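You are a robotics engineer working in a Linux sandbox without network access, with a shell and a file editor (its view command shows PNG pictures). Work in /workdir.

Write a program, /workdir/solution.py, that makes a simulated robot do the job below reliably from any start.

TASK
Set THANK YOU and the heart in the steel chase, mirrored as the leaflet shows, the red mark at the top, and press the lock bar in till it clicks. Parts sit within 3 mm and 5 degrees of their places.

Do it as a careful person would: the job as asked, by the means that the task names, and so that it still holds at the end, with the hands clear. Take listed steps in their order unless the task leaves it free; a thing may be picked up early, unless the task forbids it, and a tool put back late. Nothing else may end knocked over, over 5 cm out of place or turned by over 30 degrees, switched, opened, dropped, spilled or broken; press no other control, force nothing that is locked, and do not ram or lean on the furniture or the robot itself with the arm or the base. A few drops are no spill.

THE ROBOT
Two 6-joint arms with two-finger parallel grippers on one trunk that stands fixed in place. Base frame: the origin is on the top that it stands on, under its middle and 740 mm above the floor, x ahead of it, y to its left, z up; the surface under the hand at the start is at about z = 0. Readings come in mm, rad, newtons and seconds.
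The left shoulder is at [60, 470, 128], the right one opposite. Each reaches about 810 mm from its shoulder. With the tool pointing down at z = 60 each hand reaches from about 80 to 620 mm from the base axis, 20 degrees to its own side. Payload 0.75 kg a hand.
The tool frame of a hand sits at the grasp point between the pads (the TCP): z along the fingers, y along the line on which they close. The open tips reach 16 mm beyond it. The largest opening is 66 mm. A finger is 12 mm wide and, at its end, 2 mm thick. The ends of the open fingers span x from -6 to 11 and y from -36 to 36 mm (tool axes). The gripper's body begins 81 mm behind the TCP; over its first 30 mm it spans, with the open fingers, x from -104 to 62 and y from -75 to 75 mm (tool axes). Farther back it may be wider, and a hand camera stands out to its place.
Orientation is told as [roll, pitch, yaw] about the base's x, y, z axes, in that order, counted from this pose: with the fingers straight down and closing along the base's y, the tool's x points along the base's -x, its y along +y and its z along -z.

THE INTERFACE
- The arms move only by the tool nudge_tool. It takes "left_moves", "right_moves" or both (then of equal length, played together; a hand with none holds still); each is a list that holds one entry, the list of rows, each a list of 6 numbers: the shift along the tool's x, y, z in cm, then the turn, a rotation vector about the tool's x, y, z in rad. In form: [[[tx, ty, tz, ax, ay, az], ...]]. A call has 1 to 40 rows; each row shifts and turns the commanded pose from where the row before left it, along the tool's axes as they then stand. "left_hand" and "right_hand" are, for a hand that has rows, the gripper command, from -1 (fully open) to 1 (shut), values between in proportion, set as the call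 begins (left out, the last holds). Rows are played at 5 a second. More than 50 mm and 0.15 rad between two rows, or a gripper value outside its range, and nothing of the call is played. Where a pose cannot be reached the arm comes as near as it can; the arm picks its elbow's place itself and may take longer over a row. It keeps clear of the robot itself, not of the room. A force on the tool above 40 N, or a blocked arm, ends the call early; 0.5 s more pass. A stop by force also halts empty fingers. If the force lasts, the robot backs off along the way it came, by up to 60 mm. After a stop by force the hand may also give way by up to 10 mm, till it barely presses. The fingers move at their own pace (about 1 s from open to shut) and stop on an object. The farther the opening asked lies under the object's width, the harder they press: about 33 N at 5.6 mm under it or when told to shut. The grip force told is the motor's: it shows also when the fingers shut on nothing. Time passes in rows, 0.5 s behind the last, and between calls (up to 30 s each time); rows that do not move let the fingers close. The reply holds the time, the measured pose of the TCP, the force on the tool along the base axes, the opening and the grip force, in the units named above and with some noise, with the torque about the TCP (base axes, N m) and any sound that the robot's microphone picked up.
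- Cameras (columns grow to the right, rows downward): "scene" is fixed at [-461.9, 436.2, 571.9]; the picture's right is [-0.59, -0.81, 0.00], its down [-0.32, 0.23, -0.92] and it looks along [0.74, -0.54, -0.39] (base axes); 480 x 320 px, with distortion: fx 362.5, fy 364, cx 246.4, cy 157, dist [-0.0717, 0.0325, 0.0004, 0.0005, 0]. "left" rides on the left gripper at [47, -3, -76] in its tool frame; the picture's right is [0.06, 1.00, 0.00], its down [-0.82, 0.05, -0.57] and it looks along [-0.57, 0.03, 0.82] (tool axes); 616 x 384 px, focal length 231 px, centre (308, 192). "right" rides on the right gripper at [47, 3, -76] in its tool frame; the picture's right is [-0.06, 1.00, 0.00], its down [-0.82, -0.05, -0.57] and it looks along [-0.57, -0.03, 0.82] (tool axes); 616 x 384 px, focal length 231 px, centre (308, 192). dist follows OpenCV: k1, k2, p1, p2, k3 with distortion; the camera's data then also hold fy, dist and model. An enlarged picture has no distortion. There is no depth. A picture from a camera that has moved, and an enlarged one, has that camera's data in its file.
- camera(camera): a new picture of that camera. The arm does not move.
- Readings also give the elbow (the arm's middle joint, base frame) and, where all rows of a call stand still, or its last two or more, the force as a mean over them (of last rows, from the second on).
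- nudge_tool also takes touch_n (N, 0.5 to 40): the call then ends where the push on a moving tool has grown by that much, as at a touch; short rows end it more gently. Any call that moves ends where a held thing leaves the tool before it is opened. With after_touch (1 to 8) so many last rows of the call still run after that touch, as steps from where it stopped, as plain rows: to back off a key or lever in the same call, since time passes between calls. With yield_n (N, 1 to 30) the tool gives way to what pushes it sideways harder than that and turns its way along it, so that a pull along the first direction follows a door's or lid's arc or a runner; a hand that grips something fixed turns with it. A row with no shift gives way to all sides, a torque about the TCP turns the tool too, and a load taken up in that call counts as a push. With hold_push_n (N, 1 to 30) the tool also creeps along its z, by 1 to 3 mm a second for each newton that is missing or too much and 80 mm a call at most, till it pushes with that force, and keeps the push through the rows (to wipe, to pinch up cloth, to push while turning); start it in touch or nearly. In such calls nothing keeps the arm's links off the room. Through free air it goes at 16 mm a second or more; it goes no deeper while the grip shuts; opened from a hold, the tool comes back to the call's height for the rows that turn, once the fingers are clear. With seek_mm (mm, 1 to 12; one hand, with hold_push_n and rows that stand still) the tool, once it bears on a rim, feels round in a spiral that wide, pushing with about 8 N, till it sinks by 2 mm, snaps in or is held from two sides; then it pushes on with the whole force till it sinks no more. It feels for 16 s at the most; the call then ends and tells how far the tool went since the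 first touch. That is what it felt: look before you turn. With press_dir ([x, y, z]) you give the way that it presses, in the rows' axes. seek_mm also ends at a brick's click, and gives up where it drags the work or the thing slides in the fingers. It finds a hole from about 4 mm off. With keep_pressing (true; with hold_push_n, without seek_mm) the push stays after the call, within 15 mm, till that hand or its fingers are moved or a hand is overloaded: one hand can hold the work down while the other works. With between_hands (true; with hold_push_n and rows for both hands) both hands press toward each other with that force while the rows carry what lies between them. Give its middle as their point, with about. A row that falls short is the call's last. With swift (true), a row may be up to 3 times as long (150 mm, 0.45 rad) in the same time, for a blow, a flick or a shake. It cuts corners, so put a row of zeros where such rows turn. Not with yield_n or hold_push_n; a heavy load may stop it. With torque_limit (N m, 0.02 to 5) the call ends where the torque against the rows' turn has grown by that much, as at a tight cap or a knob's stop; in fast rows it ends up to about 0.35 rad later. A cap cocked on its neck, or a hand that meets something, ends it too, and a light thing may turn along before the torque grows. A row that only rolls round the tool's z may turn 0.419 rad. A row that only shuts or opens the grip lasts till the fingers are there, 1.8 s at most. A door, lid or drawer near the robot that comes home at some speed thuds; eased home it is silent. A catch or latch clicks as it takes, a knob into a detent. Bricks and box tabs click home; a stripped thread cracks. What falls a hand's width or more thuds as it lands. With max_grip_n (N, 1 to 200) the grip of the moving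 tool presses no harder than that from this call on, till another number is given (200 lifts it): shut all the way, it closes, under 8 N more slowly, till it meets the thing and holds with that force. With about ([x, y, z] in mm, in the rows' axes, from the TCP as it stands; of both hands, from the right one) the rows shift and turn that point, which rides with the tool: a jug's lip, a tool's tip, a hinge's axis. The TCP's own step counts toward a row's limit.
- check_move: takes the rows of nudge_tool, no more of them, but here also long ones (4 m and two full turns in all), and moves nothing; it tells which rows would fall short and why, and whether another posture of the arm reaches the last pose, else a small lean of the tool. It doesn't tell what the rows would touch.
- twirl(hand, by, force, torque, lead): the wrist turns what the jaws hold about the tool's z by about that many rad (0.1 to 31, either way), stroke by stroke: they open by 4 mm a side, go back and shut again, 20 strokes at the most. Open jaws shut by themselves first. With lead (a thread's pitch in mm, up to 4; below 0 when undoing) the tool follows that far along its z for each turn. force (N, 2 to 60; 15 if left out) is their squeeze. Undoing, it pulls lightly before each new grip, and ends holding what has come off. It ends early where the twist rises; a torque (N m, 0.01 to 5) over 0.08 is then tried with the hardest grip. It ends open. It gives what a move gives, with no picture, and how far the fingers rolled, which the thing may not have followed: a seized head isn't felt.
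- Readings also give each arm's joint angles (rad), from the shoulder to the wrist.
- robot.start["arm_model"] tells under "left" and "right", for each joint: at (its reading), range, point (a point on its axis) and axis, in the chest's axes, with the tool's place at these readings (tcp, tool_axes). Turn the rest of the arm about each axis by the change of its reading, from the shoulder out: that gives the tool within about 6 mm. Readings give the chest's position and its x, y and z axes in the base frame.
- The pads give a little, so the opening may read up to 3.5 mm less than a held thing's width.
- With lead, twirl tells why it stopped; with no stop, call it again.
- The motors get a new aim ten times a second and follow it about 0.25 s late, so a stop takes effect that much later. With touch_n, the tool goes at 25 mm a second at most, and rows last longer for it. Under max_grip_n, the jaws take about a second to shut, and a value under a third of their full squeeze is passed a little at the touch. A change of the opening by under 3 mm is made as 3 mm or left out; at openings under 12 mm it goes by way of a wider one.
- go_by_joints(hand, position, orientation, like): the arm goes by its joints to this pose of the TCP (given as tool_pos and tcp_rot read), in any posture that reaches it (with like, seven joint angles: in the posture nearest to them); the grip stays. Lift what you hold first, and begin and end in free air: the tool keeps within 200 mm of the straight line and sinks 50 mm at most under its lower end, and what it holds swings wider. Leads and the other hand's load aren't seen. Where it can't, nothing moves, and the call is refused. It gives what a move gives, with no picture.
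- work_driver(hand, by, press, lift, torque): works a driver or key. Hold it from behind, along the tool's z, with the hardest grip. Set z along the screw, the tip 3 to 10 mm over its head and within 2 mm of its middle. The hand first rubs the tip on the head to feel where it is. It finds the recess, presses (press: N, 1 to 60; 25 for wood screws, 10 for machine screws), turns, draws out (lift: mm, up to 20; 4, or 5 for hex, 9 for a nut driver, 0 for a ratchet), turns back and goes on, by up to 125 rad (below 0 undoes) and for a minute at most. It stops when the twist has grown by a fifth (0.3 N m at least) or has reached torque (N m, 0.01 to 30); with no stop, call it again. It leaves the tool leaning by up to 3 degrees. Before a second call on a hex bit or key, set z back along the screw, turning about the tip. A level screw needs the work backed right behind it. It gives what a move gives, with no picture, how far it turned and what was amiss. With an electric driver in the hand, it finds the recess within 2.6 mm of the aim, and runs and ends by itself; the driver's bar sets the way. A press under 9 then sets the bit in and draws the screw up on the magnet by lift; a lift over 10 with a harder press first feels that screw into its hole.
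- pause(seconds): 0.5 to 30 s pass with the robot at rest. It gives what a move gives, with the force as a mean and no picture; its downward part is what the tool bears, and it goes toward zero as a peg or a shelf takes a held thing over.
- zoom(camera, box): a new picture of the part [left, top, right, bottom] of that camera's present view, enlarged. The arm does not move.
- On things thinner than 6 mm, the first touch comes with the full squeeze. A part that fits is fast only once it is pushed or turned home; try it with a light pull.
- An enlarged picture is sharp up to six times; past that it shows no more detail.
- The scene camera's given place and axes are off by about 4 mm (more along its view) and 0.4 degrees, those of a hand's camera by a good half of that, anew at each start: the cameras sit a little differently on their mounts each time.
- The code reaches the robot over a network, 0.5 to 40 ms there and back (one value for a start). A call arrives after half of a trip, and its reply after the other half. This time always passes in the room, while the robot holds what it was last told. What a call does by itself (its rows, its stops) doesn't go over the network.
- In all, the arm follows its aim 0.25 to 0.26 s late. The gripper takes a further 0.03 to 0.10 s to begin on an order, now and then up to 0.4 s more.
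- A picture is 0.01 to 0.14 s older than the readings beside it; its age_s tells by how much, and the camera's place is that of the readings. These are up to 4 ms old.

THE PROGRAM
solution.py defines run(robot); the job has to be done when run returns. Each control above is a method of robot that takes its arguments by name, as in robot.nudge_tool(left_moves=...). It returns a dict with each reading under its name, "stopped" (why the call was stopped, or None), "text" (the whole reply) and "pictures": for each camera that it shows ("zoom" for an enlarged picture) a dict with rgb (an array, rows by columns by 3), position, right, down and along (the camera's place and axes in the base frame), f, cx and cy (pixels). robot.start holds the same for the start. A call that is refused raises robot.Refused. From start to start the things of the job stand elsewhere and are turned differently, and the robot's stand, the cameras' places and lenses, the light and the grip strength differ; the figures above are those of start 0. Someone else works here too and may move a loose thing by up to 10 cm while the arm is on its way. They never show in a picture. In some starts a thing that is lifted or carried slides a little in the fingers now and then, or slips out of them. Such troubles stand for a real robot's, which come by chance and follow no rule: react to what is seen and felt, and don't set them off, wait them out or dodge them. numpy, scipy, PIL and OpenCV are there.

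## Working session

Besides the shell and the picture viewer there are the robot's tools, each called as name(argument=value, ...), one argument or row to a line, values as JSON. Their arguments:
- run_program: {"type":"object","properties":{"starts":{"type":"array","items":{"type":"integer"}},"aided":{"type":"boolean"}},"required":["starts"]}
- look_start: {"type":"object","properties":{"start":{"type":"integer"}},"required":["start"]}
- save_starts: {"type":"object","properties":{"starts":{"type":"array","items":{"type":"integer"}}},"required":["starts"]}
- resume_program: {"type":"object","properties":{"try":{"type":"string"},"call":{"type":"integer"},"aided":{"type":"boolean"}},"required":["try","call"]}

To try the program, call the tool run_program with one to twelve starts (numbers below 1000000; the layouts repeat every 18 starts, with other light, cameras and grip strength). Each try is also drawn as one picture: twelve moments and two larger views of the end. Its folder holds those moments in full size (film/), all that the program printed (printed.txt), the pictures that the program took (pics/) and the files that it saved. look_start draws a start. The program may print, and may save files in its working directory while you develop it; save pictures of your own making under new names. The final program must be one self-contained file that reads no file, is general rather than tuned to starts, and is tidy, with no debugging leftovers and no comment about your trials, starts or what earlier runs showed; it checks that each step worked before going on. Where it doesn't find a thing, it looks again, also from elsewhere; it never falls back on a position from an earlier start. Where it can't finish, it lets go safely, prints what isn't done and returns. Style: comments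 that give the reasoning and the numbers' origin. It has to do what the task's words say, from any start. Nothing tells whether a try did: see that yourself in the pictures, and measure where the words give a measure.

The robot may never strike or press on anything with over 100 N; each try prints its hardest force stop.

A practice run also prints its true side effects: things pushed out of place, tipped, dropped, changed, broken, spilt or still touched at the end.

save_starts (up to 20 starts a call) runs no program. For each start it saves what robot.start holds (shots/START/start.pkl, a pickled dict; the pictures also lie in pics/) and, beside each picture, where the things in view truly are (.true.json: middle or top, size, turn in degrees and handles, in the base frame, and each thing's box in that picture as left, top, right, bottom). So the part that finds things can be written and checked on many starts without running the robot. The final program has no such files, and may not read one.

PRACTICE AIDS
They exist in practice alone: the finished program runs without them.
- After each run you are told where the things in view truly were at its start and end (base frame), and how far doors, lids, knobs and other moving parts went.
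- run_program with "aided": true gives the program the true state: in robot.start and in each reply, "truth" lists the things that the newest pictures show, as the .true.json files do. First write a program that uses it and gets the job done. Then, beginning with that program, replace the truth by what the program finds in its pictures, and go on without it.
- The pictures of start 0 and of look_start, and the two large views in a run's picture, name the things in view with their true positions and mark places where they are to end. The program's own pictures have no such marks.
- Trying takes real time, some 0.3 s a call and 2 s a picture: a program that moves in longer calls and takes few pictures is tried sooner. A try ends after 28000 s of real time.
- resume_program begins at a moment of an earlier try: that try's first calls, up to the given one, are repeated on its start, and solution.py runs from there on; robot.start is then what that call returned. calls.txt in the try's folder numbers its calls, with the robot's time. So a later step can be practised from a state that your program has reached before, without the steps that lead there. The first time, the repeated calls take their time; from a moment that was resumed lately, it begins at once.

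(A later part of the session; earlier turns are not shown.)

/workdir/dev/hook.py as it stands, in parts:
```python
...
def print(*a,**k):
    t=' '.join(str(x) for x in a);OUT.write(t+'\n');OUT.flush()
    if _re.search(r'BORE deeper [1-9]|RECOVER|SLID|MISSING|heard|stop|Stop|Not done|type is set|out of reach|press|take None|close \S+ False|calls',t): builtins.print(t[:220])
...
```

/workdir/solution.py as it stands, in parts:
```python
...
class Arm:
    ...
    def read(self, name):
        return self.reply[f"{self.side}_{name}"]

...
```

run_program(
  starts=[220,221,222,223,224,225,226,227],
  aided=true,
)

```text
start 220: the program ran to its end; ended at 1420 s after 524 calls; force stops 0; side effects: none; picture: runs/039_start220/film.png
truly, at the start (base frame, mm): letter t block middle [190.0, 260.0, 21.0], turned -159.0 degrees; letter h block middle [448.0, -196.0, 21.0], turned 9.0 degrees; letter a block middle [115.0, -48.0, 12.0], turned -41.0 degrees; letter n block middle [442.0, -44.0, 21.0], turned -107.0 degrees; letter k block middle [293.0, -192.0, 21.0], turned -16.0 degrees; letter y block middle [187.0, 313.0, 21.0], turned 137.0 degrees; letter o block middle [216.0, 190.0, 21.0], turned 175.0 degrees; letter u block middle [60.0, -150.0, 12.0], turned 17.0 degrees; heart block middle [168.0, -315.0, 18.0], turned -165.0 degrees; spacer bar middle [433.0, 90.0, 16.0], turned 18.0 degrees; lock bar middle [337.0, -116.0, 16.0], turned -160.0 degrees; steel chase middle [285.0, 0.0, 18.0], turned -90.0 degrees; wood type board middle [360.0, 0.0, 5.0], turned -90.0 degrees; wood type leaflet middle [637.0, 0.0, 133.0], turned -90.0 degrees
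truly, at the end (base frame, mm): letter t block middle [319.0, -46.0, 27.0], turned -90.0 degrees; letter h block middle [319.0, -26.0, 27.0], turned -90.0 degrees; letter a block middle [319.0, -2.0, 27.0], turned -90.0 degrees; letter n block middle [319.0, 22.0, 27.0], turned 90.0 degrees; letter k block middle [319.0, 45.0, 27.0], turned -90.0 degrees; letter y block middle [269.0, -44.0, 27.0], turned -90.0 degrees; letter o block middle [269.0, -20.0, 27.0], turned -90.0 degrees; letter u block middle [269.0, 2.0, 27.0], turned -90.0 degrees; heart block middle [269.0, 33.0, 27.0], turned -90.0 degrees; spacer bar middle [294.0, -1.0, 22.0], turned 90.0 degrees; lock bar middle [244.0, 0.0, 34.0], turned 90.0 degrees; squishy toy middle [300.0, -741.0, 186.0]; coin dish middle [450.0, -760.0, 167.0], turned 0.0 degrees
#80 BORE deeper 4.5 left -2.0 [-0.9, 1.2, 7.7]
#126 FAULT stop drop A [322.   -2.5  17.3] y-90.5 t0.2
#130 RECOVER None
#132 check 2 H 0.95 [ 1.   0.8 -0.1] MISSING ['A']
#145 FAULT stop drop N [444.3 -45.4  25.3] y-107.3 t0.6
#149 RECOVER None
#151 check 3 A 1.08 [-0.5  1.  -0.1] MISSING ['N']
#164 FAULT stop drop N [329.6  17.6  48.7] y87.4 t0.3
#168 RECOVER None
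#170 check 3 A 1.01 [-0.3  1.  -0.3] MISSING ['N']
#279 FAULT stop drop N [317.3  24.5  34. ] y89.5 t0.1
#283 RECOVER None
#285 check 3 A 1.06 [-0.3  1.   0.1] MISSING ['N']
#439 held 0.75/301 tip [-0.2  0.4 15.6] lean 12.9 cl [1.0, 0.0, 0.0] moved [-1.  -0.6 -1.6  0.2  5.2 -0.4] SLID
#518 press {'hold_push_n': 12} [241.3  -1.2  71.2] [-1.5, -1.4, 17.4] None False
#519 press {'hold_push_n': 20} [241.4  -1.1  71.2] [-2.4, -2.9, 21.7] None False
   [520 nudge_tool] ['heard: snap']
#520 press {'hold_push_n': 30} [241.   -1.   70.5] [-4.4, -7.7, 32.7] None True
The type is set and the lock bar has clicked.
{'calls': 524, 'pics': 127}

start 221: the program ran to its end; ended at 1007 s after 372 calls; force stops 0; side effects: none; picture: runs/039_start221/film.png
truly, at the start (base frame, mm): letter t block middle [128.0, 92.0, 12.0], turned -19.0 degrees; letter h block middle [415.0, -57.0, 21.0], turned -154.0 degrees; letter a block middle [268.0, -365.0, 21.0], turned -128.0 degrees; letter n block middle [320.0, -108.0, 21.0], turned 12.0 degrees; letter k block middle [197.0, -304.0, 21.0], turned 68.0 degrees; letter y block middle [226.0, 154.0, 21.0], turned -39.0 degrees; letter o block middle [184.0, -12.0, 21.0], turned -99.0 degrees; letter u block middle [105.0, -91.0, 12.0], turned -110.0 degrees; heart block middle [201.0, -211.0, 21.0], turned 110.0 degrees; spacer bar middle [493.0, 96.0, 16.0], turned -67.0 degrees; lock bar middle [482.0, -168.0, 16.0], turned -94.0 degrees; squishy toy middle [300.0, -741.0, 186.0]; coin dish middle [450.0, -760.0, 167.0], turned 0.0 degrees
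truly, at the end (base frame, mm): letter t block middle [319.0, -46.0, 27.0], turned -90.0 degrees; letter h block middle [319.0, -26.0, 27.0], turned -90.0 degrees; letter a block middle [319.0, -2.0, 27.0], turned -90.0 degrees; letter n block middle [319.0, 22.0, 27.0], turned 90.0 degrees; letter k block middle [319.0, 44.0, 27.0], turned -90.0 degrees; letter y block middle [269.0, -44.0, 27.0], turned -90.0 degrees; letter o block middle [269.0, -20.0, 27.0], turned -90.0 degrees; letter u block middle [269.0, 2.0, 27.0], turned -90.0 degrees; heart block middle [269.0, 35.0, 27.0], turned -90.0 degrees; spacer bar middle [294.0, 0.0, 22.0], turned -90.0 degrees; lock bar middle [244.0, 0.0, 34.0], turned -90.0 degrees; squishy toy middle [300.0, -741.0, 186.0]; coin dish middle [450.0, -760.0, 167.0], turned 0.0 degrees; steel chase middle [285.0, 0.0, 18.0], turned -90.0 degrees
#215 FAULT stop drop spacer [285.2  -2.9  16.7] y89.7 t3.9
#219 RECOVER None
#221 check 5 K 0.98 [0.2 0.1 0.6] MISSING ['spacer']
#366 press {'hold_push_n': 12} [241.9  -1.3  71.3] [-0.4, -0.1, 15.4] None False
#367 press {'hold_push_n': 20} [241.9  -1.1  71.3] [-1.4, -0.9, 22.5] None False
   [368 nudge_tool] ['heard: snap']
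#368 press {'hold_push_n': 30} [241.3  -0.5  70.5] [-2.7, -6.3, 32.7] None True
The type is set and the lock bar has clicked.
{'calls': 372, 'pics': 90}

start 222: the program ran to its end; ended at 930 s after 374 calls; force stops 0; side effects: none; picture: runs/039_start222/film.png
truly, at the start (base frame, mm): letter t block middle [215.0, 241.0, 21.0], turned -70.0 degrees; letter h block middle [482.0, -155.0, 21.0], turned -151.0 degrees; letter a block middle [192.0, -156.0, 21.0], turned 19.0 degrees; letter n block middle [450.0, 49.0, 21.0], turned -151.0 degrees; letter k block middle [218.0, 180.0, 21.0], turned 113.0 degrees; letter y block middle [237.0, 350.0, 21.0], turned -46.0 degrees; letter o block middle [110.0, -7.0, 12.0], turned -172.0 degrees; letter u block middle [282.0, -84.0, 21.0], turned -6.0 degrees; heart block middle [221.0, -257.0, 21.0], turned 9.0 degrees; spacer bar middle [447.0, 198.0, 16.0], turned 51.0 degrees; lock bar middle [427.0, -60.0, 16.0], turned -163.0 degrees; steel chase middle [285.0, 50.0, 18.0], turned -90.0 degrees; wood type board middle [360.0, 50.0, 5.0], turned -90.0 degrees; wood type leaflet middle [637.0, 50.0, 133.0], turned -90.0 degrees
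truly, at the end (base frame, mm): letter t block middle [319.0, 2.0, 27.0], turned -90.0 degrees; letter h block middle [319.0, 23.0, 27.0], turned -90.0 degrees; letter a block middle [319.0, 47.0, 27.0], turned -90.0 degrees; letter n block middle [319.0, 71.0, 27.0], turned 90.0 degrees; letter k block middle [320.0, 93.0, 27.0], turned -90.0 degrees; letter y block middle [269.0, 5.0, 27.0], turned -90.0 degrees; letter o block middle [269.0, 29.0, 27.0], turned 90.0 degrees; letter u block middle [269.0, 51.0, 27.0], turned -90.0 degrees; heart block middle [270.0, 83.0, 27.0], turned -90.0 degrees; spacer bar middle [294.0, 48.0, 22.0], turned -90.0 degrees; lock bar middle [244.0, 49.0, 34.0], turned 90.0 degrees; squishy toy middle [300.0, -691.0, 186.0]; coin dish middle [450.0, -710.0, 167.0], turned 0.0 degrees; steel chase middle [286.0, 49.0, 18.0], turned -90.0 degrees; wood type board middle [360.0, 50.0, 5.0], turned -90.0 degrees
#196 FAULT stop drop spacer [287.4  51.8  16.2] y-89.3 t2.0
#200 RECOVER None
#202 check 5 K 0.83 [0.4 1.1 0.3] MISSING ['spacer']
#233 close O False False TRUE [72.0, -85.0, 12.0] y-170 t0
#247 FAULT stop drop O [ 93.  -93.9  53.8] y-169.8 t0.9
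#251 RECOVER None
#253 check 7 Y 1.12 [1.1 0.3 0.3] MISSING ['O']
   [370 nudge_tool] ['heard: snap']
#370 press {'hold_push_n': 12} [251.8  49.1  70.2] [-1.7, 1.4, 14.1] None True
The type is set and the lock bar has clicked.
{'calls': 374, 'pics': 85}

start 223: the program ran to its end; ended at 1070 s after 407 calls; force stops 0; side effects: none; picture: runs/039_start223/film.png
truly, at the start (base frame, mm): letter t block middle [314.0, 322.0, 21.0], turned 123.0 degrees; letter h block middle [467.0, -72.0, 21.0], turned -128.0 degrees; letter a block middle [291.0, -247.0, 21.0], turned -14.0 degrees; letter n block middle [349.0, 116.0, 21.0], turned 146.0 degrees; letter k block middle [128.0, -111.0, 12.0], turned 154.0 degrees; letter y block middle [195.0, 0.0, 21.0], turned 0.0 degrees; letter o block middle [266.0, 141.0, 21.0], turned -84.0 degrees; letter u block middle [203.0, -294.0, 21.0], turned 143.0 degrees; heart block middle [249.0, -378.0, 21.0], turned -98.0 degrees; spacer bar middle [458.0, 43.0, 16.0], turned -4.0 degrees; lock bar middle [407.0, -134.0, 16.0], turned -17.0 degrees; steel chase middle [285.0, 0.0, 18.0], turned -90.0 degrees; wood type board middle [360.0, 0.0, 5.0], turned -90.0 degrees; wood type leaflet middle [637.0, 0.0, 133.0], turned -90.0 degrees
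truly, at the end (base frame, mm): letter t block middle [319.0, -48.0, 27.0], turned -90.0 degrees; letter h block middle [319.0, -27.0, 27.0], turned -90.0 degrees; letter a block middle [319.0, -4.0, 27.0], turned -90.0 degrees; letter n block middle [319.0, 20.0, 27.0], turned 90.0 degrees; letter k block middle [319.0, 42.0, 27.0], turned -90.0 degrees; letter y block middle [269.0, -45.0, 27.0], turned -90.0 degrees; letter o block middle [269.0, -21.0, 27.0], turned -90.0 degrees; letter u block middle [269.0, 1.0, 27.0], turned -90.0 degrees; heart block middle [269.0, 32.0, 27.0], turned -90.0 degrees; spacer bar middle [294.0, -2.0, 22.0], turned -90.0 degrees; lock bar middle [244.0, -2.0, 34.0], turned 90.0 degrees; squishy toy middle [300.0, -741.0, 186.0]; coin dish middle [450.0, -760.0, 167.0], turned 0.0 degrees; steel chase middle [286.0, -1.0, 18.0], turned -90.0 degrees
#119 FAULT stop drop H [321.9 -22.2  17.1] y-90.0 t0.1
#123 RECOVER None
#125 check 1 T 0.90 [1.2 0.8 0.1] MISSING ['H']
#147 FAULT stop drop A [321.   -0.6  15.2] y-89.5 t0.4
#151 RECOVER None
#153 check 2 H 0.88 [0.8 0.7 0.1] MISSING ['A']
#216 FAULT stop drop spacer [461.6  47.2  25.1] y176.1 t0.4
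#220 RECOVER None
#222 check 5 K 0.89 [0.7 1.  0.2] MISSING ['spacer']
#341 FAULT stop drop heart [267.2  34.1  21.9] y-89.3 t0.1
#345 RECOVER None
#347 check 9 U 0.85 [ 0.7 -0.  -0.8] MISSING ['heart']
#402 press {'hold_push_n': 12} [243.9  -0.3  70.8] [0.2, 0.0, 14.7] None False
   [403 nudge_tool] ['heard: snap']
#403 press {'hold_push_n': 20} [243.6  -0.5  69.8] [-0.5, 3.3, 21.8] None True
The type is set and the lock bar has clicked.
{'calls': 407, 'pics': 93}

start 224: the program ran to its end; ended at 1049 s after 418 calls; force stops 0; side effects: none; picture: runs/039_start224/film.png
truly, at the start (base frame, mm): letter t block middle [246.0, 266.0, 21.0], turned 63.0 degrees; letter h block middle [330.0, -211.0, 21.0], turned -143.0 degrees; letter a block middle [263.0, -205.0, 21.0], turned 112.0 degrees; letter n block middle [448.0, -192.0, 21.0], turned -24.0 degrees; letter k block middle [110.0, -223.0, 12.0], turned -92.0 degrees; letter y block middle [198.0, 216.0, 21.0], turned -178.0 degrees; letter o block middle [109.0, -24.0, 12.0], turned 19.0 degrees; letter u block middle [229.0, -413.0, 21.0], turned -13.0 degrees; heart block middle [118.0, -120.0, 12.0], turned -120.0 degrees; spacer bar middle [458.0, 53.0, 16.0], turned -159.0 degrees; lock bar middle [447.0, -98.0, 16.0], turned 111.0 degrees; steel chase middle [285.0, -50.0, 18.0], turned -90.0 degrees; wood type board middle [360.0, -50.0, 5.0], turned -90.0 degrees; wood type leaflet middle [637.0, -50.0, 133.0], turned -90.0 degrees; squishy toy middle [300.0, -791.0, 186.0]
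truly, at the end (base frame, mm): letter t block middle [319.0, -97.0, 27.0], turned -90.0 degrees; letter h block middle [319.0, -76.0, 27.0], turned -90.0 degrees; letter a block middle [319.0, -53.0, 27.0], turned -90.0 degrees; letter n block middle [319.0, -29.0, 27.0], turned -90.0 degrees; letter k block middle [319.0, -6.0, 27.0], turned -90.0 degrees; letter y block middle [269.0, -94.0, 27.0], turned -90.0 degrees; letter o block middle [269.0, -71.0, 27.0], turned -90.0 degrees; letter u block middle [269.0, -49.0, 27.0], turned -90.0 degrees; heart block middle [269.0, -17.0, 27.0], turned -90.0 degrees; spacer bar middle [294.0, -51.0, 22.0], turned 90.0 degrees; lock bar middle [244.0, -51.0, 34.0], turned 90.0 degrees; squishy toy middle [300.0, -791.0, 186.0]; steel chase middle [286.0, -51.0, 18.0], turned -90.0 degrees; wood type board middle [360.0, -50.0, 5.0], turned -90.0 degrees; coin dish middle [450.0, -810.0, 167.0], turned 0.0 degrees
#87 BORE deeper 4.1 left 0.5 [0.5, -0.5, 7.6]
#90 BORE deeper 4.4 left 3.3 [-2.9, 8.9, 12.6]
#97 close H False False TRUE [273.0, -155.0, 21.0] y-143 t0
#175 BORE deeper 4.5 left -0.8 [0.3, 2.6, 3.4]
#194 FAULT stop drop spacer [452.3  53.6  11.9] y21.4 t0.4
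#198 RECOVER None
#200 check 5 K 0.95 [-0.2  0.9 -0.3] MISSING ['spacer']
#249 FAULT stop drop Y [259.1 -91.4  19.5] y-90.2 t0.2
#253 RECOVER None
#255 check 6 spacer 0.97 [-0.2  1.  -0.1  0.   0.   0.3] MISSING ['Y']
#276 FAULT stop drop O [264.1 -72.2  16.4] y90.5 t0.4
#280 RECOVER None
#282 check 7 Y 1.05 [0.9 0.3 0.3] MISSING ['O']
#314 FAULT stop drop heart [ 114.5 -123.1    6.3] y-120.2 t0.3
#318 RECOVER None
#320 check 9 U 1.02 [-0.2  0.3 -0. ] MISSING ['heart']
   [353 nudge_tool] ['stopped in row 5 (right hand): the held thing left the tool; the commanded pose is now the measured one']
#355 RECOVER None
#357 check 10 heart 0.96 [ 0.1  0.7 -0.1] MISSING ['lock bar']
   [414 nudge_tool] ['heard: snap']
#414 press {'hold_push_n': 12} [243.9 -50.6  70.6] [-2.2, -2.5, 12.9] None True
The type is set and the lock bar has clicked.
{'calls': 418, 'pics': 100}

start 225: the program ran to its end; ended at 1729 s after 609 calls; force stops 0; side effects: none; picture: runs/039_start225/film.png
truly, at the start (base frame, mm): letter t block middle [156.0, 215.0, 10.0], turned 149.0 degrees; letter h block middle [448.0, -23.0, 21.0], turned 29.0 degrees; letter a block middle [219.0, -261.0, 21.0], turned -49.0 degrees; letter n block middle [491.0, -148.0, 21.0], turned -123.0 degrees; letter k block middle [203.0, -378.0, 21.0], turned 107.0 degrees; letter y block middle [284.0, 273.0, 21.0], turned -33.0 degrees; letter o block middle [190.0, 109.0, 21.0], turned 104.0 degrees; heart block middle [174.0, -147.0, 19.0], turned -36.0 degrees; spacer bar middle [393.0, 96.0, 16.0], turned -132.0 degrees; lock bar middle [432.0, -237.0, 16.0], turned 35.0 degrees; steel chase middle [285.0, -50.0, 18.0], turned -90.0 degrees; wood type board middle [360.0, -50.0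, 5.0], turned -90.0 degrees
truly, at the end (base frame, mm): letter t block middle [319.0, -97.0, 27.0], turned -90.0 degrees; letter h block middle [319.0, -76.0, 27.0], turned -90.0 degrees; letter a block middle [319.0, -53.0, 27.0], turned -90.0 degrees; letter n block middle [319.0, -28.0, 27.0], turned -90.0 degrees; letter k block middle [319.0, -6.0, 27.0], turned -90.0 degrees; letter y block middle [269.0, -94.0, 27.0], turned -90.0 degrees; letter o block middle [269.0, -70.0, 27.0], turned 90.0 degrees; letter u block middle [269.0, -48.0, 27.0], turned -90.0 degrees; heart block middle [269.0, -17.0, 27.0], turned -90.0 degrees; spacer bar middle [294.0, -51.0, 22.0], turned -90.0 degrees; lock bar middle [244.0, -50.0, 34.0], turned 90.0 degrees; squishy toy middle [300.0, -791.0, 186.0]; steel chase middle [285.0, -50.0, 18.0], turned -90.0 degrees; wood type board middle [360.0, -50.0, 5.0], turned -90.0 degrees; coin dish middle [450.0, -810.0, 167.0], turned 0.0 degrees
#141 FAULT stop drop H [427.7 -31.5  47.6] y11.2 t4.1
#145 RECOVER None
#147 check 1 T 1.08 [1.  0.9 0. ] MISSING ['H']
#266 BORE deeper 4.0 left -0.3 [0.6, 1.0, 2.3]
#308 FAULT stop drop K [ 241.3 -183.6   11.1] y118.9 t0.7
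#312 RECOVER None
#314 check 4 N 1.02 [ 0.8  1.  -0.1] MISSING ['K']
#326 FAULT stop drop K [302.3 -37.6  53.4] y-115.9 t3.1
#330 RECOVER None
#332 check 4 N 0.93 [0.9 1.2 0. ] MISSING ['K']
#410 held 0.57/193 tip [-0.3  1.7 14.4] lean 58.5 cl [1.0, 0.01, 0.01] moved [ 0.8  1.6 -2.7  5.8  0.1 -0.5] SLID
#413 FAULT stop drop K [363.9 147.7  19.6] y-0.5 t11.0
#417 RECOVER None
#419 check 4 N 1.01 [ 0.7  1.  -0.1] MISSING ['K']
   [605 nudge_tool] ['heard: snap']
#605 press {'hold_push_n': 12} [247.9 -50.2  70.2] [-1.4, -1.2, 13.9] None True
The type is set and the lock bar has clicked.
{'calls': 609, 'pics': 166}

start 226: the program ran to its end; ended at 996 s after 400 calls; force stops 0; side effects: none; picture: runs/039_start226/film.png
truly, at the start (base frame, mm): letter t block middle [294.0, 238.0, 21.0], turned -119.0 degrees; letter h block middle [462.0, 14.0, 21.0], turned -31.0 degrees; letter a block middle [259.0, -215.0, 21.0], turned 37.0 degrees; letter n block middle [426.0, 111.0, 21.0], turned 67.0 degrees; letter k block middle [164.0, -45.0, 16.0], turned 119.0 degrees; letter y block middle [319.0, 297.0, 21.0], turned -144.0 degrees; letter o block middle [270.0, 176.0, 21.0], turned 10.0 degrees; letter u block middle [322.0, -285.0, 21.0], turned -46.0 degrees; heart block middle [175.0, -153.0, 20.0], turned 157.0 degrees; spacer bar middle [436.0, 217.0, 16.0], turned 167.0 degrees; lock bar middle [445.0, -206.0, 16.0], turned -177.0 degrees; steel chase middle [285.0, 0.0, 18.0], turned -90.0 degrees; wood type board middle [360.0, 0.0, 5.0], turned -90.0 degrees; wood type leaflet middle [637.0, 0.0, 133.0], turned -90.0 degrees
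truly, at the end (base frame, mm): letter t block middle [319.0, -48.0, 27.0], turned -90.0 degrees; letter h block middle [319.0, -27.0, 27.0], turned -90.0 degrees; letter a block middle [319.0, -3.0, 27.0], turned -90.0 degrees; letter n block middle [319.0, 21.0, 27.0], turned -90.0 degrees; letter k block middle [319.0, 43.0, 27.0], turned -90.0 degrees; letter y block middle [269.0, -45.0, 27.0], turned -90.0 degrees; letter o block middle [269.0, -21.0, 27.0], turned 90.0 degrees; letter u block middle [269.0, 1.0, 27.0], turned -90.0 degrees; heart block middle [269.0, 32.0, 27.0], turned -90.0 degrees; spacer bar middle [294.0, -2.0, 22.0], turned 90.0 degrees; lock bar middle [244.0, -1.0, 34.0], turned 90.0 degrees; squishy toy middle [300.0, -741.0, 186.0]; coin dish middle [450.0, -760.0, 167.0], turned 0.0 degrees; steel chase middle [286.0, -1.0, 18.0], turned -90.0 degrees
#108 close A False False TRUE [321.0, -183.0, 21.0] y39 t0
#140 FAULT stop drop N [425.2 114.3  26.9] y-111.9 t0.3
#144 RECOVER None
#146 check 3 A 0.98 [0.4 1.  0.5] MISSING ['N']
#160 FAULT stop drop N [423.4 117.9  13.5] y64.2 t0.3
#164 RECOVER None
#166 check 3 A 1.06 [0.4 1.  0.6] MISSING ['N']
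#316 FAULT stop drop heart [ 180.1 -151.7   14.2] y157.7 t20.2
#320 RECOVER None
#322 check 9 U 0.89 [0.8 0.4 0.1] MISSING ['heart']
#380 FAULT stop drop lock bar [243.2   7.4  28.4] y90.5 t4.0
#384 RECOVER None
#386 check 10 heart 0.88 [0.3 0.7 0. ] MISSING ['lock bar']
#394 press {'hold_push_n': 12} [236.7   1.7  71.1] [0.3, -0.7, 13.2] None False
#395 press {'hold_push_n': 20} [237.    1.3  71. ] [-0.9, 3.6, 21.0] None False
   [396 nudge_tool] ['heard: snap']
#396 press {'hold_push_n': 30} [237.    1.6  70. ] [-3.6, 11.7, 32.4] None True
The type is set and the lock bar has clicked.
{'calls': 400, 'pics': 93}

start 227: the program ran to its end; ended at 976 s after 390 calls; force stops 0; side effects: none; picture: runs/039_start227/film.png
truly, at the start (base frame, mm): letter h block middle [448.0, -32.0, 21.0], turned 160.0 degrees; letter a block middle [95.0, 27.0, 12.0], turned 90.0 degrees; letter n block middle [429.0, 137.0, 21.0], turned -96.0 degrees; letter k block middle [186.0, -43.0, 21.0], turned -14.0 degrees; letter y block middle [143.0, 180.0, 12.0], turned 129.0 degrees; letter o block middle [285.0, 168.0, 21.0], turned 94.0 degrees; letter u block middle [195.0, -309.0, 21.0], turned -151.0 degrees; heart block middle [260.0, -235.0, 21.0], turned 157.0 degrees; spacer bar middle [372.0, 210.0, 16.0], turned 149.0 degrees; lock bar middle [478.0, -134.0, 16.0], turned -105.0 degrees; steel chase middle [285.0, 50.0, 18.0], turned -90.0 degrees; wood type board middle [360.0, 50.0, 5.0], turned -90.0 degrees; wood type leaflet middle [637.0, 50.0, 133.0], turned -90.0 degrees
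truly, at the end (base frame, mm): letter t block middle [319.0, 2.0, 27.0], turned -90.0 degrees; letter h block middle [319.0, 23.0, 27.0], turned -90.0 degrees; letter a block middle [319.0, 47.0, 27.0], turned -90.0 degrees; letter n block middle [319.0, 71.0, 27.0], turned -90.0 degrees; letter k block middle [319.0, 93.0, 27.0], turned -90.0 degrees; letter y block middle [269.0, 5.0, 27.0], turned -90.0 degrees; letter o block middle [269.0, 29.0, 27.0], turned 90.0 degrees; letter u block middle [269.0, 51.0, 27.0], turned -90.0 degrees; heart block middle [269.0, 83.0, 27.0], turned -90.0 degrees; spacer bar middle [294.0, 49.0, 22.0], turned 90.0 degrees; lock bar middle [244.0, 49.0, 34.0], turned -90.0 degrees; squishy toy middle [300.0, -691.0, 186.0]; coin dish middle [450.0, -710.0, 167.0], turned 0.0 degrees; steel chase middle [286.0, 49.0, 18.0], turned -90.0 degrees; wood type board middle [360.0, 50.0, 5.0], turned -90.0 degrees
#129 FAULT stop drop A [239.9 249.1  16. ] y90.4 t0.9
#133 RECOVER None
#135 check 2 H 0.96 [0.8 0.4 0.1] MISSING ['A']
#151 FAULT stop drop A [314.4  50.7  38.6] y-89.7 t0.2
#155 RECOVER None
#157 check 2 H 1.02 [0.8 0.4 0.2] MISSING ['A']
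#223 FAULT stop drop spacer [278.8  47.8  25.9] y90.4 t5.4
#227 RECOVER None
#229 check 5 A 1.02 [ 0.6 -2.7 -0. ] | K 0.90 [ 0.6  1.  -0.1] MISSING ['spacer']
#258 FAULT stop drop Y [269.3   3.8  17.7] y-89.8 t1.0
#262 RECOVER None
#264 check 6 spacer 1.03 [ 0.4  0.8 -0.1  0.1  0.  -0.1] MISSING ['Y']
#384 press {'hold_push_n': 12} [247.5  45.8  71.2] [-0.9, 1.9, 14.5] None False
#385 press {'hold_push_n': 20} [247.6  45.5  71.2] [-1.6, 3.5, 21.2] None False
   [386 nudge_tool] ['heard: snap']
#386 press {'hold_push_n': 30} [247.4  45.6  70.4] [-4.3, 7.9, 33.9] None True
The type is set and the lock bar has clicked.
{'calls': 390, 'pics': 87}
```

```bash
cd /workdir; cat src/*.py > solution.py; cmp solution.py final_v2.py && echo "same as final_v2"; python3 -m pyflakes solution.py; python3 -c "import ast;ast.parse(open('solution.py').read());print('parses')"; awk 'length>100{print "long: "FNR}' solution.py; grep -n -i -E "truth|open\(|pickle|print\(|trial|debug|start [0-9]|earlier run|TODO" solution.py; wc -l solution.py; diff final_v1.py solution.py | grep '^>' | cut -c3- | grep -E '#|"""' ; ls runs | sed 's/.*start//' | sort -n | uniq | tr '\n' ' '
```

```text
same as final_v2
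parses
1902:        print(f"Stopped ({type(reason).__name__}): {reason}")
1905:    print(f"Not done: {undone}." if undone else "The type is set and the lock bar has clicked.")
1905 solution.py
    """The cosine of the slant at which the camera sees the type of a block at this pose."""
    """How like the part the surfaces at this pose look, up to 1; edges alone can deceive.
    """
    """The same for a part known to lie there: the more its type slants, the less that counts."""
    """Poses in which the block lies flat, with the blot for its top face."""
        # Face down, on its side or on its end, each either way along the blot.
# A box looks the same four ways round, so this many rotations lie about 8 degrees apart.
    """Poses at any slant in which the block's outline is as wide as the blot, every way."""
    # Its middle is 10 mm high on the bench and 55 on top of the type; blots are 1.5 mm unsure.
    # A patch on a known part is explained, but for the low spacer, on which a block may lean.
    """For the six best plain blocks that differ, the four poses that fill the same space each."""
    """The mean score of a block's pose in the pictures; type in view speaks for or against it."""
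            # A stop and a row that falls short both leave the command elsewhere than reckoned.
        if fit.score < 0.8:     # a wall's foot may have been taken for its rim, so search wider
        for _ in range(3):      # the first steps are some 20 mm long, too long to be linear
        """The fingertips in a picture tell where the camera sits."""
    """Grasps across the part's length or width, from every side round that line.
    """
            elif abs(angle) < 25 * DEG:     # the 10 mm wide tips dip on one side as they slant
        # The flat spacer takes 54, which allows rolling it off its narrow side.
    """The other parts among the things that leave a finger too little room, the nearest first."""
        """View the chase with the hand turned and leaning every way, all turned round by twist."""
        """Find how the cameras sit, where the chase is and how the arms' readings are off.
        """
        """Look for the type of a block that shows none from above, from each of its sides.
        """
            if max(merits) > 0.65:      # a block gives about 0.9, grain and shadows about 0.4
        """The part to take next, with its plan, the fingers' play and whether they hold shallow.
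        """Open by play mm and draw the fingers out; returns the part's pose as it was let go."""
                self.see_held(arm)      # it may only have slid down in the fingers
            if high > 4.5:              # it stands on the rim or a neighbour
0 1 2 3 4 9 12 15 18 19 23 24 25 26 28 29 31 32 34 35 36 39 41 42 43 44 46 47 52 55 60 61 62 63 64 65 66 67 68 69 70 71 72 73 74 75 76 100 101 102 103 104 105 106 107 108 109 110 111 200 201 202 203 204 205 206 207 208 209 210 211 220 221 222 223 224 225 226 227 
python3.13: No module named pyflakes
```

```bash
cd /workdir && cmp solution.py final_v2.py && wc -l solution.py && python3 -c "import ast;ast.parse(open('solution.py').read())" && ls
```

```text
1905 solution.py
__pycache__
ak.py
an1.py
an2.py
an3.py
an4.py
an5.py
blk.pkl
blk2.pkl
cal_bar.py
cal_bar2.py
cal_blk.py
cal_blk2.py
cal_chase.py
cal_fing.py
chase_matches.pkl
chase_poses.pkl
dev
final_v1.py
final_v2.py
kin.py
lib0.py
lib1.py
mk.sh
mont.py
pics
plot.py
runs
shots
solution.py
src
src_bak1
src_bak2
src_bak3
src_bak4
src_bak5
src_bak6
start0
tab.py
vis0.py
```

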